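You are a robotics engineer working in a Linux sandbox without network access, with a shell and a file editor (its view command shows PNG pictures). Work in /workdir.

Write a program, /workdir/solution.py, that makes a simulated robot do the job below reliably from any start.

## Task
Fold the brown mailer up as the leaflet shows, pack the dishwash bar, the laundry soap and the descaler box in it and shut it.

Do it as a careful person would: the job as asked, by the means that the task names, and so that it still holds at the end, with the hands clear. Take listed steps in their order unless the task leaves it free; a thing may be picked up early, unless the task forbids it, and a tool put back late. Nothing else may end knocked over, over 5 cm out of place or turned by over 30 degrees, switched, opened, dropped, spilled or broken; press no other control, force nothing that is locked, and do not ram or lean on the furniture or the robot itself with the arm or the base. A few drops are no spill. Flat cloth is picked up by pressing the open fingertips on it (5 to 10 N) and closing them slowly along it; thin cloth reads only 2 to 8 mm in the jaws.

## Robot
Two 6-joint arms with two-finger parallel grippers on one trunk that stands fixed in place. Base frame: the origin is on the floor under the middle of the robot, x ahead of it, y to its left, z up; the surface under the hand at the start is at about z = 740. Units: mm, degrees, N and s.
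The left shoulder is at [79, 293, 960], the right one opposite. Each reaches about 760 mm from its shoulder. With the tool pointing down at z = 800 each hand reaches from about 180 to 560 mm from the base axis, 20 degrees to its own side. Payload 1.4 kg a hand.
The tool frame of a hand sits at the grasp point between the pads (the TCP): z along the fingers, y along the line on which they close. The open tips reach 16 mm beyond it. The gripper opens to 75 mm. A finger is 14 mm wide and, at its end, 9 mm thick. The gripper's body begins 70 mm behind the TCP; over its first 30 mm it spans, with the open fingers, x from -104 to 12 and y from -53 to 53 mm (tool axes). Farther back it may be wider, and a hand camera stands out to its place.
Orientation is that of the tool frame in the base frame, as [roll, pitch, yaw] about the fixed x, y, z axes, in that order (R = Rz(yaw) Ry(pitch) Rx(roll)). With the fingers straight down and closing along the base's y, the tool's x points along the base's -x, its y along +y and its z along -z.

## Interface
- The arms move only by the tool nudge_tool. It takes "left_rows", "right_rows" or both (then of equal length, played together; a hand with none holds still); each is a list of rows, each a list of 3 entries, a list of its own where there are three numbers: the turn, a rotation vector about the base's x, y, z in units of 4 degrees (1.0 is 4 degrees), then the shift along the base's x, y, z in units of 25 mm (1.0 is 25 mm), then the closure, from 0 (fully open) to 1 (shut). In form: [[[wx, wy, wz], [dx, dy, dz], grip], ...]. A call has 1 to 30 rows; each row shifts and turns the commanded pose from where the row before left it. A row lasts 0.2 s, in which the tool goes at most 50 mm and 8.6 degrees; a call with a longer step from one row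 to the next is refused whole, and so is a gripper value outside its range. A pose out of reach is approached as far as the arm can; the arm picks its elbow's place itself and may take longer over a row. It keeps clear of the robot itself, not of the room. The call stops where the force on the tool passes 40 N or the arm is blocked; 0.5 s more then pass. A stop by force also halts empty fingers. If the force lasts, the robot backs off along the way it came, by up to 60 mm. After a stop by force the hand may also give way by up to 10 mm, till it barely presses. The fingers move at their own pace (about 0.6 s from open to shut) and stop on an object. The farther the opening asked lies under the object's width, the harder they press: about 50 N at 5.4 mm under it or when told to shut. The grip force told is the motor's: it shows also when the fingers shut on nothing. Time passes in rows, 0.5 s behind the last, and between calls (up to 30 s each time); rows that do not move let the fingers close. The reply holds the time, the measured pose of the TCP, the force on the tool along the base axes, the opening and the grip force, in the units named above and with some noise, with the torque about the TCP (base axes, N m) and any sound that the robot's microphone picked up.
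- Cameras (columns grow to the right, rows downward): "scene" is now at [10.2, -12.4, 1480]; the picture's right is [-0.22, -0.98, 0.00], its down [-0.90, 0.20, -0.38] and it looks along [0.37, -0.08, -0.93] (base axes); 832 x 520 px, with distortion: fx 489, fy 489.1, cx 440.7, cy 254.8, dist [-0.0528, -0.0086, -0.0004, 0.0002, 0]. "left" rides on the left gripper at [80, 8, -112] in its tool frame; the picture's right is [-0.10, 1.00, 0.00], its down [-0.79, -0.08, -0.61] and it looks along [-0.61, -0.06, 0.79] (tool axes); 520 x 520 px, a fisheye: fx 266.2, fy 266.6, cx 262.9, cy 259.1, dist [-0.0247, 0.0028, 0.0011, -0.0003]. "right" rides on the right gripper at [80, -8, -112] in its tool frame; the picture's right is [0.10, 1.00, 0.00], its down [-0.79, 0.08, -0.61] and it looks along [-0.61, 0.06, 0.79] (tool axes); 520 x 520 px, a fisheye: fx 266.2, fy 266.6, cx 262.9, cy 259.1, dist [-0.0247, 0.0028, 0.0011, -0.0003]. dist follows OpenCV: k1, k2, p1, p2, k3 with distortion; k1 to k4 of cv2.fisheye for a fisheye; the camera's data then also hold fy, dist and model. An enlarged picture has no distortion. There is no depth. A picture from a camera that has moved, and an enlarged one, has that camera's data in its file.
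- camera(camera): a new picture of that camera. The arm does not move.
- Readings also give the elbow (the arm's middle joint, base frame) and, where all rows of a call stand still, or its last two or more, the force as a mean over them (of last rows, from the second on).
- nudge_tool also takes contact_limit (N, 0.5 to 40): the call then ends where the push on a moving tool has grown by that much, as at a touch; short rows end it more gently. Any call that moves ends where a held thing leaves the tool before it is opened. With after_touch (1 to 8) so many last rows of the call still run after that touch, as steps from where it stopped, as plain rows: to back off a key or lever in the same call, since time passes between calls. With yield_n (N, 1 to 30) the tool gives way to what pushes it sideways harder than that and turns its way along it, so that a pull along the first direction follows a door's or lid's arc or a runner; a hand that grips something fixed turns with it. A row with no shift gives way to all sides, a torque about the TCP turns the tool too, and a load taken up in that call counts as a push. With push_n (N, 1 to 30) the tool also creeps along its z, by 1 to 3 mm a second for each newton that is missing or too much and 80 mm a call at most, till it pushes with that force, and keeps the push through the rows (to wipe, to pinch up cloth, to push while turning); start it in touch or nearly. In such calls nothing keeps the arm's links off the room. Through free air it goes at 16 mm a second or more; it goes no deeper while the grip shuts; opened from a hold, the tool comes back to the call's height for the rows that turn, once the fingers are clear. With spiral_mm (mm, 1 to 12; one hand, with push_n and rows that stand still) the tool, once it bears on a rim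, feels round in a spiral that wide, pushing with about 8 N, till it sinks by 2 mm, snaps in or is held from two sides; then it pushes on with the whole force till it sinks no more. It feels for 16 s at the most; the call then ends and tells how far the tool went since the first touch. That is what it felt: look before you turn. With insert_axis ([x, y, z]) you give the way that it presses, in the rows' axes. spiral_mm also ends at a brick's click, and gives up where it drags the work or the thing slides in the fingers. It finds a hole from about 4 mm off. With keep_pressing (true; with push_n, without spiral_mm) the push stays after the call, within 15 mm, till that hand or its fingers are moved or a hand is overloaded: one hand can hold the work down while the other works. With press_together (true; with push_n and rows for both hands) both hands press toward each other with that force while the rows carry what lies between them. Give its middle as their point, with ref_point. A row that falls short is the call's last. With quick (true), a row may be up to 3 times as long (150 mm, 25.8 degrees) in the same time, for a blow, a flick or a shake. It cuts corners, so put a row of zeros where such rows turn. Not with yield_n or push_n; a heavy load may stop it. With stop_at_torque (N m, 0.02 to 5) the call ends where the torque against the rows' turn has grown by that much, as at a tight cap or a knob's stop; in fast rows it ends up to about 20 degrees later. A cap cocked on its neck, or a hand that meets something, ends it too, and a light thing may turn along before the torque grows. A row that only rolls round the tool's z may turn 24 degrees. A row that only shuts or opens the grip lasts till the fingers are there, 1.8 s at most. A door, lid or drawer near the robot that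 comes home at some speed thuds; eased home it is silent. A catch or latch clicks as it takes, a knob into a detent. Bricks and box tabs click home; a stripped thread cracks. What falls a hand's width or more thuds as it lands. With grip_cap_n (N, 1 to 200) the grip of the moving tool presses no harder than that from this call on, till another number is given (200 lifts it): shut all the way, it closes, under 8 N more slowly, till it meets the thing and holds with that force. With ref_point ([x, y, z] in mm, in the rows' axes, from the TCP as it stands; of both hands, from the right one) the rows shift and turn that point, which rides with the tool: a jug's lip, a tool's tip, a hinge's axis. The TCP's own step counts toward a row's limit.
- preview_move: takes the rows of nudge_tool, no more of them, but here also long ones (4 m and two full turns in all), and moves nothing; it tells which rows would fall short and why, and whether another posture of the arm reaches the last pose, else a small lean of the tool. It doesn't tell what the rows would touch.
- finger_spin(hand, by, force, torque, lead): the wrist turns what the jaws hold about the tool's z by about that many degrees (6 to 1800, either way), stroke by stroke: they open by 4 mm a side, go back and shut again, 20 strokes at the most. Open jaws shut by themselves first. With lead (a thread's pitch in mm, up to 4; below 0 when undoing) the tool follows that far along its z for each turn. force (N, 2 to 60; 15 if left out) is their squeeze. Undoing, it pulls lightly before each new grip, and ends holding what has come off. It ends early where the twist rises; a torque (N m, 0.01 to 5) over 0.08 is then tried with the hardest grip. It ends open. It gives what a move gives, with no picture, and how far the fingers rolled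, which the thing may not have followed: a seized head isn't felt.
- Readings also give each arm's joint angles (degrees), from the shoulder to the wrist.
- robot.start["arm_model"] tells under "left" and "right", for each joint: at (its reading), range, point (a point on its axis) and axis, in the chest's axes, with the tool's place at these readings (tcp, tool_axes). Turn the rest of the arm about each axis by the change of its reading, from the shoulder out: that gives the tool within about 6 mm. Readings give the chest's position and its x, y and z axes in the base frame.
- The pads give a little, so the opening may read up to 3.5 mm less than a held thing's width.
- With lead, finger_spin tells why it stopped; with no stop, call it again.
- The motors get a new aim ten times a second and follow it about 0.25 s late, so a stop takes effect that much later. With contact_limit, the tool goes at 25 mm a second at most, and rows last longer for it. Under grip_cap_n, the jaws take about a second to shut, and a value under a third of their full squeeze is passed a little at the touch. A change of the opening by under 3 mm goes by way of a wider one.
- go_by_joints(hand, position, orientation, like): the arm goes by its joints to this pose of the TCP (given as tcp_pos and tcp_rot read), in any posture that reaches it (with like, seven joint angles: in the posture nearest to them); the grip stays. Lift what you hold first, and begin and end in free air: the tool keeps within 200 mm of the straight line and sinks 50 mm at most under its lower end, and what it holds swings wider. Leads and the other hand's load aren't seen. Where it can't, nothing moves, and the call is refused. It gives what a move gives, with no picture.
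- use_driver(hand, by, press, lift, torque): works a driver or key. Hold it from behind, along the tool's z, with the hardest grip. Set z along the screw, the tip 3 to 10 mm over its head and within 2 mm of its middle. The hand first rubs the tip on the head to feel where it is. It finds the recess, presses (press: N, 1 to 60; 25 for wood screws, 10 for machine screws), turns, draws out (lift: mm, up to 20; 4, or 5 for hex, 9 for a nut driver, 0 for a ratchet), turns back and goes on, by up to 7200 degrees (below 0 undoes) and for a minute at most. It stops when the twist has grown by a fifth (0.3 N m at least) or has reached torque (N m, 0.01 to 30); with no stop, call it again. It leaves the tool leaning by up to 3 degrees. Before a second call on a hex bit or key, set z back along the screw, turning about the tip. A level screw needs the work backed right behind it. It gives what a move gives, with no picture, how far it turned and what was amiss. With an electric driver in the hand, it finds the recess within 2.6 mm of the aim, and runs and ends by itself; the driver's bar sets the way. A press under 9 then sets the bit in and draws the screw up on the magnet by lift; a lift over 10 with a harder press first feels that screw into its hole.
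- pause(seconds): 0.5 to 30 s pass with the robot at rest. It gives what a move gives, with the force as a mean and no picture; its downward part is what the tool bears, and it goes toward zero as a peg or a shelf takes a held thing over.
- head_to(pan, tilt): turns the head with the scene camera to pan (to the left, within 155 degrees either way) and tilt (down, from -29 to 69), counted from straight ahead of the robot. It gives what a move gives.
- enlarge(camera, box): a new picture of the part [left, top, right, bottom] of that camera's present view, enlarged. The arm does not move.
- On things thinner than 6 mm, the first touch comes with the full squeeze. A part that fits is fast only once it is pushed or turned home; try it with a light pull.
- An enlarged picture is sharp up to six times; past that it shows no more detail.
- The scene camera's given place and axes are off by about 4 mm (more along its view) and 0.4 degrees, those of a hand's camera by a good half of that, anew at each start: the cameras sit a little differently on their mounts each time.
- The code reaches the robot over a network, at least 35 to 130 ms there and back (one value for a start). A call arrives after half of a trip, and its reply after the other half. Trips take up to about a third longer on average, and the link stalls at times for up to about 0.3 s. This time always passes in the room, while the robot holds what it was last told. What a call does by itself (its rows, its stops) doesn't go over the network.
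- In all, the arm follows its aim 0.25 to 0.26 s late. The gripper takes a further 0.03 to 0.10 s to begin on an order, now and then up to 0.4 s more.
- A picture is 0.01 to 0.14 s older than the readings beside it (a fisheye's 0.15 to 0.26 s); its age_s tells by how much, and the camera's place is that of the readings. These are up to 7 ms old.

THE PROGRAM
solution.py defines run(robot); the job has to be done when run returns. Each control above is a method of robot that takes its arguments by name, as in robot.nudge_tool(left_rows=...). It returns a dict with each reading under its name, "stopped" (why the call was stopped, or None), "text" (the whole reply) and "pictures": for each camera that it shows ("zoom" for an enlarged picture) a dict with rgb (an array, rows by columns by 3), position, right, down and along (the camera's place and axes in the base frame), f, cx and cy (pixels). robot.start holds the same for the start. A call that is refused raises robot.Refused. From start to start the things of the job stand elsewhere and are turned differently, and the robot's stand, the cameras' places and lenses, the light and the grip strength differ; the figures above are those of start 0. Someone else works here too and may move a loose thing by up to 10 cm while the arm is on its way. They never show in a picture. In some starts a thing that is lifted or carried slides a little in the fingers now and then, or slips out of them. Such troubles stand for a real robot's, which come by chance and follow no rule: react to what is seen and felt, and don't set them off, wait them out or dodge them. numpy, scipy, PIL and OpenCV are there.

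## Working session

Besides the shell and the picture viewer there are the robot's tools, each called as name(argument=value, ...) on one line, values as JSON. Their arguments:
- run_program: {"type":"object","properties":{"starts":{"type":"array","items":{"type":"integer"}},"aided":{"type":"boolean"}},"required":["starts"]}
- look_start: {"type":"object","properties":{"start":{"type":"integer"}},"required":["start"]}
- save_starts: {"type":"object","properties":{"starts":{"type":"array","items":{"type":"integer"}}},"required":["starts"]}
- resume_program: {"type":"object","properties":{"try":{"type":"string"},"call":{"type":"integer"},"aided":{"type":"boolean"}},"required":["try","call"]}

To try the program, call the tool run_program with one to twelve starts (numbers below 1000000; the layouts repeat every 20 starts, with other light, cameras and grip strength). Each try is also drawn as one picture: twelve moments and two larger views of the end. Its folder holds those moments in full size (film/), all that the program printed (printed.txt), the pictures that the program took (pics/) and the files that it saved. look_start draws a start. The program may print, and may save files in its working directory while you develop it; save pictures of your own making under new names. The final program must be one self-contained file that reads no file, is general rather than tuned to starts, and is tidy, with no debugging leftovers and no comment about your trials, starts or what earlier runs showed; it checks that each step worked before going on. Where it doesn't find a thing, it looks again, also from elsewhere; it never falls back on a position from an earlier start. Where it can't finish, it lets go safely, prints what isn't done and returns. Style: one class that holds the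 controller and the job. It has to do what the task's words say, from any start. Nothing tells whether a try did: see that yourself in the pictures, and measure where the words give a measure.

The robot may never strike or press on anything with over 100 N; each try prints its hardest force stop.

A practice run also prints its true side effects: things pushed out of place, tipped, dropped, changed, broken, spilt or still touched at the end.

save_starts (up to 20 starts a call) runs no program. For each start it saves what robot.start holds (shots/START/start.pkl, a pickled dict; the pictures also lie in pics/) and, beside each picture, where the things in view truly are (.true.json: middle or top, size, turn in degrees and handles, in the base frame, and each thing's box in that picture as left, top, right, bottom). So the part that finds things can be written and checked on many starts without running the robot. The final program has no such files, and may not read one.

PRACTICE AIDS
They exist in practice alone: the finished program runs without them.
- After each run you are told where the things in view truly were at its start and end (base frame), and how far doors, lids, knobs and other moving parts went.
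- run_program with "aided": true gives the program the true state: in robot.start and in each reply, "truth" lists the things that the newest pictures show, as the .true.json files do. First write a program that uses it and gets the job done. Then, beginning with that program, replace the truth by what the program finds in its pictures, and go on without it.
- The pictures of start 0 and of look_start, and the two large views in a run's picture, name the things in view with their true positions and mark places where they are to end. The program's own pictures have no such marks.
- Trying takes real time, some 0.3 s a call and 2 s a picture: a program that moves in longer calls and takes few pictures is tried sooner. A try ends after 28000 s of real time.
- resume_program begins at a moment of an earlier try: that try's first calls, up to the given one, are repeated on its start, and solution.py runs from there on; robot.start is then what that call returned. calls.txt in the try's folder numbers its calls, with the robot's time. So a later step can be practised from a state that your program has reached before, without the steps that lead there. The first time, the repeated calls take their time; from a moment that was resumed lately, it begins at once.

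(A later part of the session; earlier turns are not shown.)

```bash
cd /workdir && cat src/b_ctrl.py
```

```text
class MailerPacker:
    """Controller and job.

    One Kalman filter holds the joint offsets of both arms, the scene camera's error and the
    mailer's place. Each hand works in the mailer's frame as its own camera saw that last.
    """

    SLOT = {"left": slice(0, 6), "right": slice(6, 12), "scene": slice(12, 18), "mailer": slice(18, 21)}

    def __init__(self, robot):
        self.robot = robot
        self.reading = robot.start
        self.chest = np.array(robot.start["chest position"], float)
        self.state = np.zeros(21)
        self.covariance = np.diag(np.array([2.0] * 12 + [4, 4, 6, 0.4, 0.4, 0.4] + [50, 50, 20])**2)
        self.angles, self.settled = {}, set()
        self.products, self.carried = {}, None
        self.clicks = 0
        self.aim = {hand: self.read_pose(hand) for hand in HANDS}
        self.grip = {hand: 0.0 for hand in HANDS}
        self.frame, self.mount = {}, {}
        self.tip_shift = {hand: np.zeros(3) for hand in HANDS}
        for hand in HANDS:
            view, (axes, place) = as_view(robot.start["pictures"][hand]), self.aim[hand]
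            self.mount[hand] = (axes.T @ view["axes"], axes.T @ (view["position"] - place))

    # Kinematics. A pose is (axes, place); "read" poses are the motors', the others are true.

    def read_pose(self, hand):
        return (Rotation.from_euler("xyz", self.reading[f"{hand}_tcp_rot"], degrees=True).as_matrix(),
                np.array(self.reading[f"{hand}_tcp_pos"], float))

    def forward(self, hand, joints):
        """The tool's pose at these joint angles, and the Jacobian of its tips (per degree)."""
        model = self.robot.start["arm_model"][hand]
        axes, shift, points, directions = np.eye(3), self.chest, [], []
        for index, angle in zip(JOINTS, joints):
            point, axis = np.array(model["point"][index]), model["axis"][index]
            points.append(axes @ point + shift)
            directions.append(axes @ axis)
            rotation = turn(axis, angle - model["at"][index])
            axes, shift = axes @ rotation, shift + axes @ (point - rotation @ point)
        pose = (axes @ np.array(model["tool_axes"]).T, axes @ model["tcp"] + shift)
        lever = pose[1] + pose[0] @ TIP - np.array(points)
        return pose, np.vstack([np.radians(np.cross(directions, lever)).T, np.array(directions).T])

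    def inverse(self, hand, pose, margin=0.0, offsets=0.0):
        """Joint angles for a pose, kept that far inside their ranges, and how far they miss it."""
        low, high = np.array(self.robot.start["arm_model"][hand]["range"], float)[JOINTS].T + offsets
        joints = np.array(self.reading[f"{hand}_joint angles"], float)[JOINTS]
        low[2], joints[2] = 20, max(joints[2], 45)
        weight = np.array([1, 1, 1, 3.5, 3.5, 3.5])
        for _ in range(40):
            (axes, place), jacobian = self.forward(hand, joints)
            miss = weight * np.r_[pose[1] + pose[0] @ TIP - place - axes @ TIP, turn_vector(pose[0] @ axes.T)]
            if np.linalg.norm(miss) < 0.03:
                break
            jacobian = jacobian * weight[:, None]
            for elbow in (1, 1e6):      # an elbow that would go straight is held
                damping = 0.01 * np.diag([1, 1, elbow, 1, 1, 1])
                step = np.linalg.solve(jacobian.T @ jacobian + damping, jacobian.T @ miss)
                if step[2] > 0 or joints[2] > low[2] + margin:
                    break
            joints = joints + step * min(1, 30 / np.abs(step).max())
            joints[5] = (joints[5] + 180) % 360 - 180
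            joints[:5] = np.clip(joints, low + margin, high - margin)[:5]
        return joints, np.linalg.norm(miss) + max(0, abs(joints[5]) - high[5] + margin)

    def offset_pose(self, hand, pose, sense, force=None):
        """A read pose made true (sense 1), or the aim for a true pose and a force on the tips (-1)."""
        joints, _ = self.inverse(hand, pose)
        (axes, place), jacobian = self.forward(hand, joints)
        joints = joints + sense * self.state[self.SLOT[hand]]
        if force is not None:
            joints += np.degrees(np.degrees(jacobian[:3].T @ force) / 1000 / STIFFNESS)
        (new_axes, new_place), _ = self.forward(hand, joints)
        return Rotation.from_matrix(new_axes @ axes.T @ pose[0]).as_matrix(), pose[1] + new_place - place

    def mailer_pose(self):
        x, y, yaw = self.state[self.SLOT["mailer"]]
        return turn(UP, yaw), np.array([x, y, TABLE_Z])

    def to_base(self, hand, tips, axes):
        """The tool's pose in the base frame for its tips' place and axes in the mailer's frame."""
        frame_axes, origin = self.frame.get(hand) or self.mailer_pose()
        return frame_axes @ axes, frame_axes @ (np.asarray(tips, float) - axes @ TIP) + origin

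    def where(self, hand, pose=None):
        """The place of the fingertips and the tool's axes in the mailer's frame."""
        frame_axes, origin = self.frame.get(hand) or self.mailer_pose()
        axes, place = self.offset_pose(hand, pose or self.read_pose(hand), 1)
        return frame_axes.T @ (place + axes @ TIP - origin), frame_axes.T @ axes

    def aimed(self, hand):
        """Where the fingertips would be in the mailer's frame if nothing held them back."""
        return self.where(hand, self.aim[hand])[0]

    def lag(self, hand):
        return self.where(hand)[0] - self.aimed(hand)

    def reaches(self, hand, tips, axes):
        joints, miss = self.inverse(hand, self.to_base(hand, tips, axes), margin=6, offsets=self.state[self.SLOT[hand]])
        return miss < 0.5 and joints[2] - self.state[self.SLOT[hand]][2] > 36

    def from_shoulder(self, hand, tips):
        frame_axes, origin = self.frame.get(hand) or self.mailer_pose()
        return tips - frame_axes.T @ (self.robot.start["arm_model"][hand]["point"][0] + self.chest - origin)

    def lean_for(self, hand, ways, along=None):
        """The least lean, away from the shoulder or along a line, with which a hand reaches all these Ways."""
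        outward = self.from_shoulder(hand, np.mean([way[0] for way in ways], 0))
        if along is not None:
            outward = along * np.sign(along @ outward)
        for degrees in range(0, 55, 5):
            lean = turn(np.cross(outward, UP), degrees)
            if all(self.reaches(hand, way[0], lean @ way[1]) for way in ways):
                return lean
        raise RuntimeError(f"the {hand} hand does not reach its work")

    def leaning(self, hand, places, axes, along=None):
        return self.lean_for(hand, [(place, axes) for place in places], along) @ axes

    # Motion

    def send(self, poses, step=45.0, restarts=4, moving=None, **options):
        """Plays read poses (hand -> list of (axes, place, grip)) as rows; False if that is stopped.

        The way is taken up again where the robot halts only because card has slid out of the jaws,
        or because of a slight jolt: on a hand that is on its way, only once.
        """
        rows, stages, moving = {hand: [] for hand in poses}, [], moving or list(poses)
        for index, stage in enumerate(zip(*poses.values())):
            legs = {}
            for hand, (axes, place, grip) in zip(poses, stage):
                legs[hand] = (turn_vector(axes @ self.aim[hand][0].T), place - self.aim[hand][1], self.grip[hand], grip)
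                self.aim[hand], self.grip[hand] = (axes, place), grip
            n = max(max(np.linalg.norm(w) / min(8.0, step / 3), np.linalg.norm(d) / step)
                    for w, d, _, _ in legs.values())
            n = max(1, int(np.ceil(n)))
            stages += [index] * n
            for hand, (w, d, old, new) in legs.items():
                rows[hand] += [[(w / 4 / n).tolist(), (d / 25 / n).tolist(), float(old + (new - old) * (k + 1) / n)]
                               for k in range(n)]
        for first in range(0, len(stages), 30):
            self.reading = self.robot.nudge_tool(
                **{f"{hand}_rows": rows[hand][first:first + 30] for hand in rows}, **options)
            self.clicks += self.reading["text"].count("click")
            if self.reading["stopped"]:
                resting = {hand: [(*self.aim[hand], self.grip[hand])] for hand in HANDS if hand not in poses}
                self.aim = {hand: self.read_pose(hand) for hand in HANDS}
                halt = re.search(r"row (\d+) \((\w+) hand\).*(left the tool|at 4\d N)", self.reading["stopped"])
                if not (halt and restarts):
                    return False
                restarts = restarts - 1 if halt[2] not in moving or halt[3] == "left the tool" else 0
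                row = first + int(halt[1]) - 1
                self.grip.update({hand: rows[hand][row][2] for hand in rows})
                ahead = {hand: [(*self.aim[hand], self.grip[hand])] + poses[hand][stages[row]:] for hand in poses}
                stay = {hand: pose * (stages[-1] - stages[row] + 2) for hand, pose in resting.items()}
                return self.send({**ahead, **stay}, min(step, 20), restarts, moving, **options)
            short = [hand for hand in rows if f"{hand} hand out of reach" in self.reading["text"]]
            if short:
                self.aim.update({hand: self.read_pose(hand) for hand in short})
                return False
        return True

    def aim_for(self, hand, way):
        """The read pose that gives a Way. The hand leans if need be, since a stretched arm drops its elbow."""
        push = None if way.force is None else self.mailer_pose()[0] @ way.force
        for degrees in range(0, 31, 2):
            axes = turn(np.cross(self.from_shoulder(hand, way.tips), UP), degrees) @ way.axes
            pose = self.offset_pose(hand, self.to_base(hand, way.tips, axes), -1, push)
            if self.inverse(hand, pose)[0][2] > 30:
                break
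        return pose

    def move(self, paths, step=45.0, **options):
        """Moves hands together along paths of Way points in the mailer's frame."""
        poses = {}
        for hand, path in paths.items():
            poses[hand], grip = [], self.grip[hand]
            for way in (Way(*point) for point in path):
                grip = grip if way.grip is None else way.grip
                poses[hand].append((*self.aim_for(hand, way), grip))
        return self.send(poses, step, **options)

    def go(self, hand, *path, **options):
        """Moves one hand, and gives the job up if it does not get through."""
        if not self.move({hand: path}, **options):
            raise RuntimeError(f"the {hand} hand was stopped on its way")

    def go_both(self, paths, **options):
        if not self.move(paths, **options):
            raise RuntimeError("the hands were stopped on their way")

    def follow(self, hand, ways, together=1, step=25, near=9.0, counted=(1, 1, 0)):
        """Moves along Ways, so many at a time, and makes up for what the soft joints fall short."""
        extra = np.zeros(3)
        for first in range(0, len(ways), together):
            part = ways[first:first + together]
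            for _ in range(3):
                self.go(hand, *(way._replace(tips=way.tips + extra) for way in part), step=step)
                miss = (part[-1].tips - self.where(hand)[0]) * counted; self.note('follow %s' % miss.round(), hand)
                extra, part = np.clip(extra + 0.6 * miss, -18, 18), part[-1:]
                if np.linalg.norm(miss) < near:
                    break
            if np.linalg.norm(miss) > max(near, 7):
                raise RuntimeError(f"the {hand} hand is held back")

    def press(self, hand, force, seconds=1.0, direction=-UP):
        """Has the robot push with this force for a while, and works out how far its aim has crept."""
        axis = self.mailer_pose()[0] @ direction / np.linalg.norm(direction)
        rows = [[[0, 0, 0], [0, 0, 0], self.grip[hand]]] * round(5 * seconds)
        self.reading = self.robot.nudge_tool(**{f"{hand}_rows": rows}, push_n=force, insert_axis=axis.tolist())
        if self.reading["stopped"]:
            self.aim = {hand: self.read_pose(hand) for hand in HANDS}
            raise RuntimeError(f"the {hand} hand was stopped while it pressed")
        joints = self.inverse(hand, self.read_pose(hand))[0]
        along = np.linalg.solve(self.forward(hand, joints)[1], np.r_[axis, 0, 0, 0])
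        stiffness = along * STIFFNESS * np.radians(1)**2 * 1000
        creep = (force - stiffness @ (self.inverse(hand, self.aim[hand])[0] - joints)) / (stiffness @ along)
        self.aim[hand] = (self.aim[hand][0], self.aim[hand][1] + creep * axis); self.note('press %.1f'%creep, hand)

    def touch_down(self, hand, place, axes, depth=15.0):
        """Lowers the tips onto the surface expected at a place; gives the height at which they rest."""
        pose = self.to_base(hand, place, axes)
        give = (self.offset_pose(hand, pose, 0, UP)[1] - pose[1])[2]
        step = float(np.clip(14 * give, 1.5, 4.0))
        free = self.reading[f"{hand}_contact_force"][2]
        for aim in np.arange(min(2.5, 5 - 2 * step), -depth, -step):
            self.go(hand, (np.asarray(place) + aim * UP, axes), step=12)
            height = self.where(hand)[0][2]
            if height > place[2] + aim + 2.2 or self.reading[f"{hand}_contact_force"][2] > free + 6:
                return height
        return place[2]

    def rise(self, hand, height):
        """Takes a hand straight up into free air, where it is known to stand at its aim."""
        tips, axes = self.where(hand)
        if tips[2] < height - 5:
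            tips[2] = height
            with suppress(RuntimeError):      # a wrist that is near its stop goes up as it is
                axes = self.leaning(hand, [tips], axes)
            self.go(hand, (tips, axes))
        if np.linalg.norm(self.lag(hand)) > 3:
            self.aim[hand] = self.read_pose(hand)

    def travel(self, hand, tips, axes, grip=None, height=110):
        """Takes a hand to a place over the work, turning it the way that its joints can."""
        self.rise(hand, height)
        here, end = self.where(hand)[0], np.array([*tips[:2], max(tips[2], height)])
        high = self.leaning(hand, [end], axes) if tips[2] < height else axes
        first, last = (self.inverse(hand, pose)[0] for pose in (self.read_pose(hand), self.to_base(hand, end, high)))
        frame_axes = (self.frame.get(hand) or self.mailer_pose())[0]
        turned = [(here + f * (end - here), frame_axes.T @ self.forward(hand, first + f * (last - first))[0][0], grip)
                  for f in (0.33, 0.67) if np.abs(last - first).max() > 50]
        self.go(hand, *turned, (end, high, grip), *([(tips, axes)] if tips[2] < height else []))

    # Sight

    def view_of(self, camera, picture=None):
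        """A picture with its camera's true pose, a pivot, and how the filter's state moves it."""
        view = as_view(picture or self.robot.camera(camera=camera)["pictures"][camera])
        if camera == "scene":
            error = self.state[self.SLOT["scene"]]
            view["position"] = view["position"] + error[:3]
            view["axes"] = turn_by(error[3:]) @ view["axes"]
            view["pivot"], view["jacobian"] = view["position"], np.eye(6)
            return view
        mount_axes, mount_place = self.mount[camera]
        axes = view["axes"] @ mount_axes.T
        view["read"] = (axes, view["position"] - axes @ mount_place)
        axes, place = self.offset_pose(camera, view["read"], 1)
        view["tool"] = (axes, place)
        view["axes"], view["position"] = axes @ mount_axes, place + axes @ (mount_place - self.tip_shift[camera])
        view["pivot"] = place + axes @ TIP
        view["jacobian"] = self.forward(camera, self.inverse(camera, view["read"])[0])[1]
        return view

    def enlarged(self, camera, view, points, border):
        """An enlarged view that takes in these points of the base frame."""
        pixels = project(view, points)
        size = np.array(view["light"].shape[::-1])
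        middle = (pixels.min(0) + pixels.max(0)) / 2
        half = size * min(0.5, ((np.ptp(pixels, axis=0) / 2 + border) / size).max())
        middle = np.clip(middle, half, size - half)
        box = [int(v) for v in (*(middle - half), *(middle + half))]
        return self.robot.enlarge(camera=camera, box=box)["pictures"]["zoom"]

    def absorb(self, camera, view, slack, loose=None, others=()):
        """Fits the mailer to a view and updates the filter.

        Slack is how far it may have slid, loose how far creases may have turned, and others
        lists further sets of crease angles that are taken if they fit clearly better.
        """
        pose = self.mailer_pose()
        covariance = self.covariance.copy()
        covariance[self.SLOT["mailer"], self.SLOT["mailer"]] += np.diag([slack, slack, slack / 3])**2
        effect = np.zeros((6, 21))
        effect[:, self.SLOT[camera]] = -view["jacobian"]
        effect[:, self.SLOT["mailer"]] = np.array(
            [[1, 0, 0, 0, 0, 0], [0, 1, 0, 0, 0, 0], [*np.radians(np.cross(UP, view["pivot"] - pose[1])), *UP]]).T
        own = [0.3] * 3 + [0.05] * 3 if camera == "scene" else [1.8] * 3 + [0.35] * 3
        spread = effect @ covariance @ effect.T + np.diag(own)**2
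        loose = {**{name: 2.5 for name, angle in self.angles.items() if angle}, **(loose or {})}
        loose = {name: deviation for name, deviation in loose.items() if name not in self.settled}
        fits = []
        for other in ({}, *others):
            for reaches in ((12, 8, 5, 3, 3, 3), (36, 26, 18, 12, 8, 5, 3, 3)):
                fit = fit_outline(view, pose, {**self.angles, **other}, view["pivot"], spread, loose, reaches)
                fits.append((fit["found"] * fit["share"] * (0.96 if other else 1), fit))
                if fit["share"] > 0.85:
                    break
        best = max(fits, key=lambda scored: scored[0])[1]
        if best["found"] < 35 or best["share"] < 0.5:
            return None
        gain = covariance @ effect.T @ np.linalg.inv(spread)
        self.state = self.state + gain @ best["change"]
        self.covariance = covariance + gain @ (best["spread"] - spread) @ gain.T
        lid, self.angles, self.frame = self.angles.get("lid", 0.0), best["angles"], {}
        if camera == "scene" and not any("lid" in other for other in others):
            self.angles["lid"] = lid      # its far edge may lie before the leaflet's brown drawings
        if camera != "scene":
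            axes, place = self.offset_pose(camera, view["read"], 1)
            rotation = axes @ view["tool"][0].T
            self.frame[camera] = (rotation @ best["pose"][0], rotation @ (best["pose"][1] - view["tool"][1]) + place)
        return best

    def survey(self, span=130, twist=40, loose=None, others=()):
        """Searches the scene camera's picture for the mailer."""
        view = self.view_of("scene")
        axes, origin = search_outline(view, self.mailer_pose(), self.angles, span, twist)
        before = self.state.copy()
        self.state[self.SLOT["mailer"]] = [*origin[:2], np.degrees(np.arctan2(axes[1, 0], axes[0, 0]))]
        fit = self.absorb("scene", view, 15, loose, others)
        if fit is None:
            self.state = before
        return view if fit else None

    def inspect(self, *others):
        """Measures all creases with both hands out of the way; others are states that may have come about."""
        self.park(*HANDS)
        loose = {name: 7.0 for angles in (self.angles, *others) for name, angle in angles.items() if angle}
        view = self.view_of("scene")
        for slack, enough in ((15, 0.7), (5, 0.5)):
            axes, origin = self.mailer_pose()
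            rim = np.vstack([RIMS[name][0] @ a.T + o for angles in ({}, self.angles)
                             for name, (a, o) in panel_frames(angles).items()])
            close = self.view_of("scene", self.enlarged("scene", view, rim @ axes.T + origin, 18))
            fit = self.absorb("scene", close, slack, loose, others)
            if fit and fit["share"] > enough:
                return
            self.survey(loose=loose, others=others)
        raise RuntimeError("the mailer is not seen as it should be")

    def look(self, hand, slack=4.0, loose=None, others=()):
        """Finds the mailer with a hand's camera, if need be with the scene camera's help.

        False if only the scene camera finds it.
        """
        place = self.mailer_pose()[1]
        fit = self.absorb(hand, self.view_of(hand), slack, loose, others)
        if fit is None:
            if not self.survey(loose=loose):
                raise RuntimeError("the mailer is not seen as it should be")
            fit = self.absorb(hand, self.view_of(hand), 10, loose, others)
        if np.linalg.norm(self.mailer_pose()[1] - place) > 15 + 2.5 * slack:
            raise RuntimeError("the mailer has moved")
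        return fit is not None

    def inspect_lid(self):
        """Measures the raised lid from the side, since the scene camera looks along its swing."""
        others = [{"lid": lid, "tuck": tuck}
                  for lid, tuck in ((94, 86), (77, 98), (55, 75), (35, 70), (15, 68), (-5, 68), (-5, 0))]
        for hand in HANDS[::-1]:
            self.park(OTHER[hand])
            s = SIDE[hand]
            self.travel(hand, np.array([200 * s, 40, 225.0]), attitude(90 * s, 35, 90 + 90 * s), 0.0, 225)
            seen = self.look(hand, 60, {"lid": 8, "tuck": 8}, others)
            if seen and self.angles["lid"] > 69:      # a small gap shows only from low down
                self.travel(hand, np.array([185 * s, 0, 115.0]), attitude(90 * s, 15, 90 + 90 * s))
                seen = self.look(hand, 4, {"lid": 6}, others[:2])
            self.park(hand)
            if seen:
                return
        raise RuntimeError("the lid is not seen")

    def find_fingertips(self, hand, view):
        """Measures where the open fingertips are in the hand's camera; False if they don't show."""
        axes, place = view["tool"]
        corners = [place + axes @ (TIP_CORNER + [0, y, 0]) for y in (-38, 38)]
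        close = as_view(self.enlarged(hand, view, corners, 26))
        axes, place = view["read"]
        pixels = [fingertip_pixel(close, place + axes @ (TIP_CORNER + [0, y, 0]), axes[:, 2]) for y in (-38, 38)]
        if any(pixel is None for pixel in pixels):
            return False
        a, b = rays(close, pixels) @ axes
        middle = (a + b) / np.linalg.norm(a + b)
        shift = self.mount[hand][1] + middle * 38 / np.tan(np.arccos(a @ b) / 2) - TIP_CORNER
        if np.linalg.norm(shift) > 12:
            return False
        self.tip_shift[hand] = shift
        return True
```

```bash
cd /workdir && sed -n 274,314p src/c_job.py && cat src/e_main.py && cat src/dev.py && cat dev/x4.py
```

```text
        self.angles.update({"back": 78.0, "lid": -78.0, "left back ear": -12.0, "right back ear": -12.0})
        self.leave_wing(8)

    def drag_to_work_place(self):
        """Drags the blank by its wing to where the hands have room at its front and sides."""
        target = self.clear_of_tray(*WORK_PLACE, 5)
        for _ in range(3):
            x, y, yaw = target - self.state[self.SLOT["mailer"]]
            if abs(x) < 14 and abs(y) < 18 and abs(yaw) < 7:
                return
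            tips, axes = self.take_wing()
            shift = self.mailer_pose()[0].T @ [x, y, 0]
            ends = [(turn(UP, yaw * f) @ tips + shift * f - 3 * UP, turn(UP, yaw * f) @ axes) for f in (0.33, 0.67, 1)]
            self.go("right", *ends, step=25)
            self.go("right", (2 * ends[-1][0] - self.where("right")[0] + 3 * UP, ends[-1][1]))
            self.state[self.SLOT["mailer"]], self.frame = target, {}; self.note('carry','right')
            self.leave_wing(12)

    def start_front_wall(self):
        """Pins the front wall and lifts the floor off the table, which leaves the wall at a slant."""
        self.drag_to_work_place()
        self.stand_aside("left", -70, 250)
        tips, axes = self.take_wing()
        self.hold_down("left", (-60, -86), attitude(-90, 10, 0), force=21, height=80)
        front, back = hinge("front", 98, {})[0], hinge("back", 98, {})[0]
        wall = hinge("lid", 98, self.angles)[0] - back

        def way(angle, pull=3):
            floor, link, tool = (turn([1, 0, 0], share * angle) for share in (1, 0.85, 0.45))
            return Way(front + floor @ (back - front) + link @ wall + tool @ (tips - back - wall), tool @ axes,
                       None, pull * link @ wall / 63)

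        self.go("right", *map(way, np.linspace(10, 70, 7)), step=20); self.note('floor', *HANDS)
        self.reading = self.robot.pause(seconds=5)
        self.go("right", way(52, 1), way(40, 1), step=20); self.note('floor', *HANDS)
        place, held = self.where("left")
        self.go("left", (place + [0, -5, 60], held), (place + [-90, -5, 80], held), step=25)
        self.go("right", way(20, 0), way(0, 0), step=20)
        self.angles["front"] = 35.0
        self.leave_wing(8); self.note('floor', 'right')


    # The job

    def steps(self):
        """The steps in their order: what each does, how, the crease angles it aims at, and the least that will do."""
        steps = [(f"crease the {hand} wing", partial(self.crease_wing, hand), {f"{hand} wing": 92}, 65)
                 for hand in HANDS[::-1]]
        steps += [("fold up the back wall", self.raise_back_wall, {"back": 78, "lid": -78}, 68),
                  ("start the front wall", self.start_front_wall, {"front": 27}, 17),
                  ("fold up the front wall", self.raise_front_wall, {"front": 88}, 80)]
        steps += [(f"fold in the {hand} {end} ear", partial(self.fold_ear, hand, end), {f"{hand} {end} ear": 92}, 84)
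                  for hand in HANDS for end in ("front", "back")]
        for hand, stand, finish in (("right", self.stand_first_side, self.finish_first_side),
                                    ("left", self.stand_second_side, self.finish_second_side)):
            steps += [(f"fold up the {hand} wall", stand, {f"{hand} outer": 42}, 28),
                      (f"roll and lock the {hand} wall", finish,
                       {f"{hand} outer": 90, f"{hand} top": 85, f"{hand} inner": 95}, None)]
        steps += [("pack the products", self.pack, {}, None),
                  ("raise the lid", self.raise_lid, {"lid": -5}, -20),
                  ("fold the tuck", self.bend_tuck, {"tuck": 68}, 55),
                  ("shut the lid", self.shut_lid, {"lid": 94, "tuck": 86}, 86)]
        return steps

    @staticmethod
    def outcomes(before, goal, trouble):
        """The crease angles that a step may have left; after trouble, its first crease may have moved alone."""
        ways = [{name: before[name] + share * (goal[name] - before[name]) for name in goal}
                for share in (0, 0.33, 0.67, 1) if goal]
        return ways + [{**before, **dict([*way.items()][:1])} for way in ways[1:3] if trouble and len(goal) > 1]

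    def attempt(self, step, goal, least):
        """Does a step, and again if need be, until the first crease of its goal is seen at the least angle.

        A step without such an angle has to get through its own checks.
        """
        for _ in range(4):
            before, trouble = {name: self.angles.get(name, 0.0) for name in goal}, None
            try:
                step()
            except (RuntimeError, self.robot.Refused) as error:
                trouble = error; self.note('! %s' % error, *HANDS)
                self.get_clear()
            if "tuck" in goal:
                self.inspect_lid()
            else:
                self.inspect(*self.outcomes(before, goal, trouble))
            if trouble is None if least is None else self.angles.get(next(iter(goal)), 0.0) >= least:
                return
        raise RuntimeError(trouble or "the card does not stay folded")

    def give_up(self):
        """Leaves nothing in the hands and takes them out of the work, as far as they can still move."""
        for action in ([self.put_back] if self.carried else []) + [self.get_clear]:
            try:
                action()
            except (RuntimeError, self.robot.Refused) as trouble:
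                print(f"While letting go: {trouble}.")

    def do_job(self):
        left_to_do = self.steps()
        try:
            self.get_ready()
            while left_to_do:
                self.attempt(*left_to_do[0][1:])
                del left_to_do[0]
        except (RuntimeError, self.robot.Refused) as trouble:
            print(f"Stopped because {trouble}. Not done: {', '.join(step[0] for step in left_to_do)}.")
            self.give_up()
        else:
            print("The mailer is folded, packed and shut.")
    def note(self,*a): pass
import pickle, base64, zlib
np.set_printoptions(precision=1,suppress=True,linewidth=220)
I=lambda v: ','.join(str(int(round(x))) for x in v)
class Spy:
    def __init__(s,robot,n0=0): s.r=robot; s.n=n0; s.start=robot.start; s.Refused=robot.Refused; s.truth={}; s.log=[]; s.eat(robot.start)
    def eat(s,r):
        for t in r.get('truth',[]): s.truth[t['name']]=dict(t,n=s.n)
    def __getattr__(s,k):
        def f(**kw):
            r=getattr(s.r,k)(**kw); s.n+=1; s.eat(r); s.log.append((s.n,k,{a:b for a,b in r.items() if a not in('pictures','arm_model')}))
            if r.get('stopped'): open('notes.txt','a').write(f"STOP {s.n} {r['stopped'][:200]}\n"); print('(stop',s.n,'slid' if 'left the tool' in r['stopped'] else r['stopped'][11:50],end=') ')
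            for l in r['text'].split('\n'):
                if 'out of reach' in l: print('(SHORT',s.n,l[:5],l[l.find('(row'):][:90],end=') ')
                if 'sound' in l.lower() or 'click' in l or 'thud' in l: print('(',s.n,l[:60],end=') ')
            return r
        return f
def draw(view,pose,angles,fit=None,k=1.5):
    im=cv2.resize(np.asarray(view['rgb']),None,fx=k,fy=k,interpolation=cv2.INTER_CUBIC); F=panel_frames(angles)
    for n,(V,_,_) in RIMS.items():
        r,o=F[n]; u=(project(view,(V@r.T+o)@pose[0].T+pose[1])+.5)*k-.5
        cv2.polylines(im,[np.round(np.clip(u,-4000,4000)*8).astype(np.int32)],True,(0,255,255),1,cv2.LINE_AA,3)
    if fit:
        for p,g,l in zip(fit['pixels'],fit['good'],fit['lit']):
            if l: cv2.circle(im,tuple(np.round((p+.5)*k-.5).astype(int).tolist()),1,(0,0,255) if g else (255,0,0),-1)
    return im
KEEP=('state','covariance','angles','aim','grip','frame','mount','tip_shift')
class Dev(MailerPacker):
    def __init__(s,robot,saved=None):
        if saved is None: super().__init__(Spy(robot)); return
        D=pickle.loads(zlib.decompress(base64.b64decode(saved))); s.robot=Spy(robot,D.pop('n')); s.reading=D.pop('reading'); s.robot.start=dict(robot.start,arm_model=D.pop('arm_model')); s.__dict__.update(dict(settled=set(),carried=None),**D)
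    def mark(s,name):
        D={k:v for k,v in s.__dict__.items() if k not in('robot','reading')}; D.update(n=s.robot.n,arm_model=s.robot.start['arm_model'],reading={k:v for k,v in s.reading.items() if k not in('pictures','truth','text')})
        open(f'mark_{name}.txt','w').write(f'{s.robot.n} '+base64.b64encode(zlib.compress(pickle.dumps(D))).decode()); s.summary(name)
    def summary(s,name):
        T=s.true_angles(); keys={'wr':['right wing'],'wl':['left wing'],'z':['back','lid'],'start':['front'],'front':['front'],'lfe':['left front ear'],'lbe':['left back ear'],'rfe':['right front ear'],'rbe':['right back ear','back','front'],'stood':['right outer','front'],'right':['right top','right inner'],'second':['left outer'],'left':['left top','left inner'],'lid':['lid'],'tuck':['tuck'],'tucked':['lid'],'shut':['lid','back']}.get(name,[])
        print(f'[{name}',s.robot.n,*['%.0f/%.0f'%(s.angles.get(k,0),T.get(k,-1)) for k in keys],end='] ' if s.hush else ']\n'); open('notes.txt','a').write(f'MARK {name} {s.robot.n} {s.tr(True)}\n')
    last={}; tag=''

    def tr(s,full=False):
        T=s.robot.truth; M=T.get('brown mailer',{}); now={''.join(w[0] for w in n.split()[2:]):round(t['now']) for n,t in T.items() if 'now' in t}
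        now['M']=(*map(round,M.get('centre',[0,0])[:2]),round(M.get('yaw',0)),M.get('tilt'))
        A=' '.join(f'{k}={v}'.replace(', ',',') for k,v in now.items() if (v if full else v!=s.last.get(k,0))); s.last=now
        return A
    quiet=()
    def note(s,tag,*hands):
        if tag[0]=='!': print('\n',s.robot.n,s.tag,tag); tag=tag[:20]
        if tag.split()[0] in s.quiet or s.hush:
            open('notes.txt','a').write(' '.join(map(str,s.line(tag,hands)))+'\n'); return
        print(*s.line(tag,hands))
    hush=False
    def line(s,tag,hands):
        return (s.robot.n,tag,*[f"{h[0]}:{I(s.where(h)[0])} lag{I(s.lag(h))} F{I(s.mailer_pose()[0].T@s.reading[h+'_contact_force'])} w{s.reading[h+'_gripper_width']}" for h in hands],s.tr())
    cheat=False
    def true_angles(s):
        N={'front':'front wall','back':'back wall','lid':'lid','tuck':'tuck flap'}
        for h in HANDS: N.update({f'{h} back ear':f'{h} back ear',f'{h} front ear':f'{h} front ear',f'{h} wing':f'{h} lid wing',f'{h} outer':f'{h} outer wall',f'{h} top':f'{h} wall top',f'{h} inner':f'{h} inner wall'})
        return {k:s.a(v) for k,v in N.items() if s.a(v) is not None}
    def absorb(s,camera,view,slack,loose=None,others=()):
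        if s.cheat: s.angles.update(s.true_angles()); loose={n:1. for n in s.angles}
        p=s.mailer_pose(); A=dict(s.angles); f=super().absorb(camera,view,slack,loose,others)
        pickle.dump(({k:v for k,v in view.items() if k not in('light','brown','red','busy','black','grey')},p,A,f,s.true_angles(),s.robot.truth.get('brown mailer')),open(f'v{s.robot.n:03d}.pkl','wb'))
        if f is None: print('(nofit',s.robot.n,camera[0],end=') '); cv2.imwrite(f'f{s.robot.n:03d}.jpg',draw(view,p,A)[...,::-1]); return f
        cv2.imwrite(f'f{s.robot.n:03d}.jpg',draw(view,f['pose'],f['angles'],f)[...,::-1])
        print(file=open('notes.txt','a') if 'look' in s.quiet else None,*('  look',s.robot.n,camera,f['found'],'%.2f'%f['share'],'M',I(s.state[18:]),' '.join(''.join(w[0] for w in n.split())+'=%.0f'%a for n,a in s.angles.items() if a)))
        return f
    def touch_down(s,hand,place,axes,depth=15.):
        z=super().touch_down(hand,place,axes,depth)
        if 'touch' not in s.quiet: print('  touch',hand,np.array(place,float),'%.1f'%(z-place[2]),'lean %.0f'%np.degrees(np.arccos(-axes[2,2])),'Fz',s.reading[hand+'_contact_force'][2])
        return z
    def find_fingertips(s,hand,view):
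        r=super().find_fingertips(hand,view)
        if not r: print('(notips',hand,end=') ')
        return r
    def shot(s,P=(0,0,40),half=200):
        v=s.view_of('scene'); R,t=s.mailer_pose(); c=R@np.array(P,float)+t
        s.enlarged('scene',v,[c+[0,half,0],c-[0,half,0]],0)
    def send(s,poses,step=45.,restarts=4,moving=None,**o):
        r=super().send(poses,step,restarts,moving,**o); W={}
        for h in HANDS:
            R,t=s.frame.get(h) or s.mailer_pose(); a,p=s.offset_pose(h,s.aim[h],1); W[h]=(s.where(h)[0],R.T@(p+a@TIP-t))
        s.robot.log[-1][2]['where']=W; return r
    def aim_for(s,hand,way):
        p=super().aim_for(hand,way); q=s.offset_pose(hand,s.to_base(hand,way.tips,way.axes),-1,None if way.force is None else s.mailer_pose()[0]@way.force); d=angle_between(p[0],q[0])
        if d>1: open('notes.txt','a').write(f'BENT {s.robot.n} {s.tag} {hand} {d:.0f}\n')
        return p
    def inspect(s,*o):
        super().inspect(*o); T=s.true_angles(); bad={n:(round(a),round(T[n])) for n,a in s.angles.items() if abs(a-T.get(n,a))>4 and not(a>70 and n[-3:] in('top','ner','ear') and abs(a-T[n])<15)}
        if bad: open('notes.txt','a').write(f'inspect {s.robot.n} seen/true {bad}\n')
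    def a(s,n): return s.robot.truth.get('brown mailer '+n,{}).get('now')
    def done(s): pickle.dump(s.robot.log,open('log.pkl','wb'))
STEPS='wr wl z start front lfe lbe rfe rbe stood right second left packed lid tuck shut'.split()
LAST=ARGS.get('last','shut')
def pinch_side(s,hand):
    MailerPacker.pinch_side(s,hand)
    if hand not in s.broken:
        s.broken.add(hand)
        if s.rng.random()<.6: s.go(hand,(*s.where(hand),0.2)); s.go(hand,s.over_side(hand,(-30,80),20,75))
        raise RuntimeError('forced')
def close_side(s,hand):
    if hand in s.broken: T=s.true_angles(); print(' retry',s.robot.n,*['%.0f/%.0f'%(s.angles[f'{hand} {k}'],T[f'{hand} {k}']) for k in('outer','top','inner')],end=' ')
    MailerPacker.close_side(s,hand)
Dev.pinch_side=pinch_side; Dev.close_side=close_side
def main(d):
    d.quiet=('look','touch'); d.hush=True; d.broken=set(); d.rng=np.random.default_rng(int(abs(sum(d.reading['left_tcp_pos']))*1000+d.reading['right_tcp_pos'][0]*10))
    d.get_ready()
    for tag,step in list(zip(STEPS,d.steps()))[:STEPS.index(LAST)+1]:
        d.tag=tag; d.attempt(*step[1:]); open('notes.txt','a').write(f'MARK {tag} {d.robot.n} {d.tr(True)}\n')
        if tag in('right','left','shut'): d.summary(tag)
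```

```bash
cd /workdir && cat src/d_pack.py
```

```text
    # Packing

    def local(self, place):
        """A point of the base frame in the mailer's frame."""
        axes, origin = self.mailer_pose()
        return axes.T @ (place - origin)

    def seek_products(self):
        """Finds the products with the scene camera, if need be from several sides and with the left hand's.

        Gives the names of those that do not show.
        """
        self.park(*HANDS)
        missing = list(PRODUCTS)

        def seek(camera):
            view = self.view_of(camera)
            for name in missing[:]:
                found = find_product(view, name, (450, 50), 420)
                if found:
                    self.products[name] = found
                    missing.remove(name)

        seek("scene")
        for pan, tilt in ((25, 56), (5, 66), (-35, 56)):
            if missing:
                self.reading = self.robot.head_to(pan=pan, tilt=tilt)
                seek("scene")
                self.reading = self.robot.head_to(pan=-8, tilt=60)
        for x in (0, -150, -300):
            if missing:
                place = np.array([x, -20, 160.0])
                self.travel("left", place, self.leaning("left", [place], attitude()), 0.0, 160)
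                seek("left")
        return missing

    def in_box(self, name):
        """Whether a product was in the box when it was last seen."""
        return name in self.products and (np.abs(self.local(self.products[name][0])[:2]) < [85, 50]).all()

    def stands(self, name):
        """Whether a product has fallen onto its long edge."""
        return self.products[name][0][2] > TABLE_Z + 18

    def product_hold(self, name):
        """How to take a product: the tips' place, the tool's axes, its lean along the product and across it."""
        place, angle = self.products[name]
        tips = self.local(place) * [1, 1, 0] + 7.5 * UP
        off_robot = turn(self.mailer_pose()[0][1], np.interp(place[0], [230, 260], [12, 0]))
        holds = []
        for spin in angle - self.state[20] + np.array([-90, 90]):
            for lean in (18, 28, 38):
                axes = off_robot @ attitude(spin, lean, spin + 90)
                toward_shelf = (self.mailer_pose()[0] @ axes[:, 0])[1] > 0.3
                if toward_shelf and lean > 18:      # the camera would dip to the height of what stands there
                    continue
                try:
                    extra = self.lean_for("left", [(tips, axes), (tips + 45 * UP, axes)], heading(spin))
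                except RuntimeError:
                    continue
                tilt, detour = angle_between(extra, np.eye(3)), angle_between(axes, self.where("left")[1])
                cost = tilt + lean / 4 + 6 * (toward_shelf and place[1] > 230) + 7 * (detour > 150)
                holds.append((cost, extra @ axes, lean, tilt))
        if not holds:
            raise RuntimeError(f"the {name} is out of reach")
        return (tips, *min(holds, key=lambda hold: hold[0])[1:])

    def gaps(self, name):
        """The direction across a product, and the room for a finger behind it and ahead of it."""
        place, angle = self.products[name]
        across, steps = heading(angle + 90), np.arange(61.0)
        room = np.full(2, steps[-1])
        obstacles = [(*self.products[other], PRODUCTS[other][:2]) for other in set(self.products) - {name}]
        for middle, turned, size in obstacles + [(self.mailer_pose()[1], self.state[20], BOX_BERTH)]:
            for side, sense in enumerate((-1, 1)):
                lane = (place - middle + np.outer(sense * (steps + PRODUCTS[name].width / 2), across)
                        + np.outer([-18, 0, 18], heading(angle))[:, None])
                taken = (np.abs(lane @ turn(UP, turned))[..., :2] < np.array(size) / 2).all(2).any(0)
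                room[side] = np.min(steps[taken], initial=room[side])
        return self.mailer_pose()[0].T @ across, room

    def shift_needed(self, name):
        """How a product has to be slid before it can be grasped: off its edge, off its neighbour, or nearer."""
        tips, _, _, tilt = self.product_hold(name)
        across, (behind, ahead) = self.gaps(name)
        if self.stands(name):
            return across * (45 if ahead > behind else -45)
        if min(behind, ahead) < 18:
            return across * np.clip((ahead - behind) / 2, -20, 20)
        if tilt > 11:
            sense = np.sign(across @ self.from_shoulder("left", tips))
            return -sense * across * np.clip((behind if sense > 0 else ahead) - 20, 0, 50)
        return np.zeros(3)

    def slide_product(self, name, shift):
        """Slides a product, or tips it over, under the shut fingertips, pressing so lightly that its tray stays."""
        tips, axes, _, _ = self.product_hold(name)
        top = tips + (PRODUCTS[name].width - 4 if self.stands(name) else 13) * UP
        self.go("left", (*self.where("left"), 1.0))
        self.go("left", (top + 30 * UP, axes, 1.0), (top + 12 * UP, axes), step=25)
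        top[2] = self.touch_down("left", top, axes, 9)
        force = 2 * shift / np.linalg.norm(shift) - 5 * UP
        self.go("left", Way(top, axes, force=-5 * UP), Way(top + shift, axes, force=force), step=10); self.note('slid', 'left')
        self.go("left", self.where("left"), (top + shift + 35 * UP, axes), step=25)
        self.products[name] = (self.products[name][0] + self.mailer_pose()[0] @ shift, self.products[name][1])

    def take_product(self, name):
        """Picks a product up across its width."""
        self.frame, misses = {}, 0
        for _ in range(8):
            tips, axes, lean, tilt = self.product_hold(name)
            hover = 70 if self.stands(name) or (np.abs(tips[:2]) < np.array(BOX_BERTH) / 2 + 60).all() else 45
            over = tips + (hover + tilt) * UP
            self.travel("left", over, self.leaning("left", [over], axes), 0.0,
                        130 if np.linalg.norm(self.where("left")[0] - tips) > 130 else hover)
            before, view = self.products[name][0], self.view_of("left")
            found = {other: find_product(view, other, place, 150, other == name)
                     for other, (place, _) in self.products.items()}
            self.products.update({other: seen for other, seen in found.items() if seen}); self.note('seen %s %d %s' % (found[name], tilt, self.gaps(name)[1]), 'left')
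            if found[name] is None:
                if name in self.seek_products():
                    break
                continue
            if np.linalg.norm(found[name][0] - before) > 20 or angle_between(axes, self.product_hold(name)[1]) > 30:
                continue
            shift = self.shift_needed(name)
            if np.linalg.norm(shift) > 4:
                self.slide_product(name, shift)
                continue
            if self.close_on(name):
                return
            misses += 1
            if misses > 2:
                break
        raise RuntimeError(f"the {name} could not be taken")

    def close_on(self, name):
        """Lowers the fingers on both sides of a product and lifts it; False if it does not come along."""
        tips, axes, lean, _ = self.product_hold(name)
        across, room = self.gaps(name)
        play = np.clip((room - 10) / 2, 3, 10)
        tips, grip = tips + across * (play[1] - play[0]) / 2, 1 - (PRODUCTS[name].width + play.sum()) / 75
        self.follow("left", [Way(tips + 22 * UP, axes, grip)], near=3)
        tips[:2] = self.aimed("left")[:2]
        tips[2] += 33 * abs(axes[2, 1])
        self.go("left", (tips + 4 * UP, axes), step=12)
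        height = self.touch_down("left", tips - 4 * UP, axes, 8)
        if height < tips[2] + 7:
            tips[2] = height + 2.5 - 10 * abs(axes[2, 1])
            self.go("left", (tips, axes))
            self.go("left", (tips, axes, 1.0), grip_cap_n=30); self.note('took', 'left')
            self.go("left", (tips + 40 * UP, axes), step=20)
            if self.holds(name):
                self.carried = (name, lean)
                return True
            self.go("left", (tips + 20 * UP, axes), (tips + 20 * UP, axes, grip), grip_cap_n=200)
        self.go("left", (tips + 45 * UP, axes))
        return False

    def holds(self, name):
        return abs(self.reading["left_gripper_width"] - PRODUCTS[name].width) < 6

    def free_slot(self, name):
        """The place across the box, as far right as may be, that leaves a finger room beside the other products."""
        slots = np.arange(SLOTS[0], SLOTS[1] - 1, -1.0)
        room = np.full(len(slots), FINGER_ROOM)
        for other in filter(self.in_box, set(PRODUCTS) - {name}):
            place, angle = self.products[other]
            span = np.abs(heading(angle - self.state[20])[:2]) @ PRODUCTS[other][:2]
            room = np.minimum(room, np.abs(slots - self.local(place)[0]) - (span + PRODUCTS[name].width) / 2)
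        return slots[room.argmax()]

    def lay_in(self):
        """Lays the carried product in the box, the hand leaning away from the nearer side wall."""
        name, lean = self.carried
        x = self.free_slot(name)
        axes = turn([0, 1, 0], -x / 6) @ attitude(0, lean)
        spot = np.array([x, -3, 6 + abs(x) / 16])
        self.travel("left", spot + 95 * UP, axes, None, 110)
        self.look("left", slack=40); self.note('over', 'left')
        if not self.holds(name):      # it has slipped out, and is looked for anew
            self.release(); self.note('! slipped', 'left')
            return
        self.follow("left", [Way(spot + 62 * UP, axes)], near=2.5)
        spot[:2] = self.aimed("left")[:2]
        self.go("left", (spot + 14 * UP, axes), step=18)
        spot[2] = self.touch_down("left", spot + 4 * UP, axes, 18) + 1.5
        self.go("left", (spot, axes), (spot + [max(0, -58 - x), 0, 0], axes), step=12); self.note('down', 'left')
        self.release()

    def release(self):
        self.go("left", (*self.where("left"), 1 - (PRODUCTS[self.carried[0]].width + 5) / 75), grip_cap_n=200)
        self.carried = None
        self.rise("left", 110)

    def put_back(self):
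        """Sets the carried product down where it was taken from."""
        tips, axes, _, _ = self.product_hold(self.carried[0])
        self.travel("left", tips + 20 * UP, axes, None, 130)
        self.touch_down("left", tips + 4 * UP, axes, 18)
        self.release()

    def awkwardness(self, name):
        """Whether a product lies far out, and whether it lies close beside another."""
        return self.product_hold(name)[3] > 11, self.gaps(name)[1].min() < 18

    def pack(self):
        """Lays the loose products in the box, those that are easy to get at first, until all are seen in it."""
        for _ in range(8):
            if not self.carried:
                missing = self.seek_products(); self.note('lie ' + ' '.join(I([*self.local(p)[:2], (a - self.state[20]) % 180]) for p, a in self.products.values()))
                loose = [name for name in PRODUCTS if not self.in_box(name)]
                if not loose:
                    return
                shown = [name for name in loose if name not in missing]
                if not shown:
                    raise RuntimeError(f"the {loose[0]} is not found")
                self.take_product(min(shown, key=self.awkwardness))
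            self.lay_in()
        raise RuntimeError("the products do not stay in the box")

    # Shutting

    def hold_front_wall(self, x, lean=20):
        """Grasps the front wall with the left hand; gives the tips' place and the tool's axes."""
        def place(angle):
            return hinge("front", x, {})[0] + 44 * swing(np.array([0, -1, 0]), UP, angle)[0]

        axes = self.leaning("left", [place(80), place(80) + 60 * UP], attitude(-90, lean, 0))
        self.travel("left", place(80) + 55 * UP, axes, 0.4)
        self.look("left", loose={"front": 6})
        axes = turn([1, 0, 0], 90 - self.angles["front"]) @ axes
        return self.grasp("left", place(self.angles["front"]), axes, "front wall"), axes

    def raise_lid(self):
        """Swings the lid up and forward with a finger under its right edge."""
        self.go("left", Way(*self.hold_front_wall(-30), None, -8 * UP))
        axes = attitude(0, 50, 180)

        def way(angle, x=76, force=2.0):
            root, out, up = hinge("lid", x, self.angles)
            direction, onward = swing(out, up, angle)
            return Way(root + 95 * direction - 9 * onward, axes, 1.0, force * onward)

        first = self.angles["lid"] - 20
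        self.travel("right", way(first, 150).tips + 60 * UP, axes, 1.0, 150)
        self.look("right", loose={"lid": 8})
        self.go("right", way(first, 150, 0), way(first, 76, 0), step=25); self.note('under', 'right')
        self.go("right", *map(way, np.linspace(first, 14, 8)[1:]), step=25); self.note('lid', 'right')
        self.reading = self.robot.pause(seconds=5)
        self.go("right", way(-10, 76, 0), way(-30, 76, 0), way(-30, 150, 0), step=25); self.note('rest', 'right')
        self.let_go("left")
        self.angles["lid"] = -3.0

    def on_tuck(self, lid, tuck, x, depth, outside=0.0):
        """A point that far from the tuck's crease and outside it, and the tuck's axes, at these angles."""
        axes, origin = panel_frames({**self.angles, "lid": lid, "tuck": tuck})["tuck"]
        return origin + axes @ [x, 258.5 + depth, -outside], axes

    def bend_tuck(self):
        """Grasps the upright tuck and tilts it well past square, while the left hand holds the box."""
        def way(lid, tuck, grip=None, depth=32, push=0.0):
            tips, axes = self.on_tuck(lid, tuck, 64, depth)
            tool = axes @ turn([1, 0, 0], -90) @ attitude(90, -9, 0)
            return Way(tips, tool, grip, push * swing(heading(90), UP, -lid)[0])

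        self.go("left", Way(*self.hold_front_wall(-62, 45), None, np.array([0, -2, -8])))
        self.travel("right", *way(self.angles["lid"], 12, 0.3, 70)[:3], 258)
        self.look("right", loose={"lid": 6, "tuck": 6})
        self.grasp("right", *way(self.angles["lid"], 5)[:2], "tuck")
        for lid, tuck in ((-8, 25), (-14, 50), (-22, 75), (-30, 100), (-40, 120)):
            self.go("right", way(lid, tuck, push=3), step=20); self.note('bend', 'right')
        self.reading = self.robot.pause(seconds=4)
        self.go("right", way(-25, 100), way(-10, 80), way(2, 68), step=20); self.note('bent', 'right')
        self.go("right", way(2, 68, 0.6), way(-5, 64, 0.6, 85), way(0, 30, 0.6, 90)); self.note('left', 'right')
        self.park("right")
        self.let_go("left")
        self.angles.update({"lid": -10.0, "tuck": 66.0})

    def tuck_in(self):
        """Steers the tuck, and with it the lid, behind the front wall with the nearer finger."""
        tool = turn([0, 1, 0], -20) @ attitude(-90, 24, 90)

        def way(lid, tuck, outside=1.5, force=0.0):
            point, axes = self.on_tuck(lid, tuck, 0, 35, outside)
            return pad_way(point, tool, heading(90), 55, force * axes[:, 2])

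        lid, tuck = self.angles["lid"], self.angles["tuck"]
        tool = self.lean_for("left", [way(lid, tuck, 30), way(66, 106)], np.array([1, 0, 0])) @ tool
        self.travel("left", *way(lid, tuck, 30)[:3], 250)
        self.look("left", loose={"lid": 6, "tuck": 6})
        lid, tuck = self.angles["lid"], self.angles["tuck"]
        self.go("left", way(lid, tuck, 12), way(lid, tuck), step=15); self.note('on', 'left')
        shares = np.linspace(0.1, 1, 10)
        ways = [way(lid + share * (48 - lid), tuck + share**0.5 * (86 - tuck), force=1.5) for share in shares]
        self.follow("left", ways, 2, 15, 4, (0, 1, 1))
        stop, axes = np.array([0, 72, 0.0]), turn([0, 1, 0], 28) @ attitude(90, 17, 270)
        self.travel("right", stop + [0, 16, 80], axes, 1.0, 150)
        self.go("right", (stop + [0, 14, 14], axes), (stop + 12 * UP, axes), step=25)
        stop[2] = self.touch_down("right", stop, axes)
        self.go("right", Way(stop, axes, None, np.array([0, -4, -12])), step=12); self.note('stop', 'right')
        ways = [way(lid, tuck, force=3)
                for lid, tuck in ((51, 95), (55, 103), (60, 109), (65, 111), (70, 109), (75, 105))]
        self.follow("left", ways, 1, 10, 2.5, (0, 1, 1))

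    def shut_lid(self):
        """Puts the tuck in and, before that can spring out, presses the lid home with the farther finger."""
        def way(lid, above=2.0, force=0.0):
            axes, origin = panel_frames({**self.angles, "lid": lid})["lid"]
            tool = turn([0, 1, 0], -20) @ attitude(-90, np.interp(lid, [77, 91], [22, 8]), 90)
            push = force * (axes[:, 2] - 0.3 * heading(90))
            return pad_way(origin + axes @ [0, 210, -above], tool, heading(-90), 75, push)

        if self.angles["lid"] < 69:
            self.tuck_in()
        else:
            self.travel("left", *way(self.angles["lid"], 20)[:3], 150)
            self.look("left")
        self.go("left", way(77, 2, 6), way(81, 2, 6), step=10); self.note('shut', 'left')
        tips, axes = self.where("right")
        if tips[2] < 50:
            self.go("right", (tips - 130 * axes[:, 2], axes), ([190, 90, 165], axes))
        for lid, force in ((88, 6), (94, 8), (95, 13)):
            self.go("left", way(lid, 2, force), step=10); self.note('shut', 'left')
        self.press("left", 15, 6, np.array([0, -0.3, -1]))
        self.reading = self.robot.pause(seconds=10); self.note('shut', 'left')
        self.rise("left", 110); self.note('free', 'left')
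        self.angles.update({"lid": 94.0, "tuck": 86.0})
```

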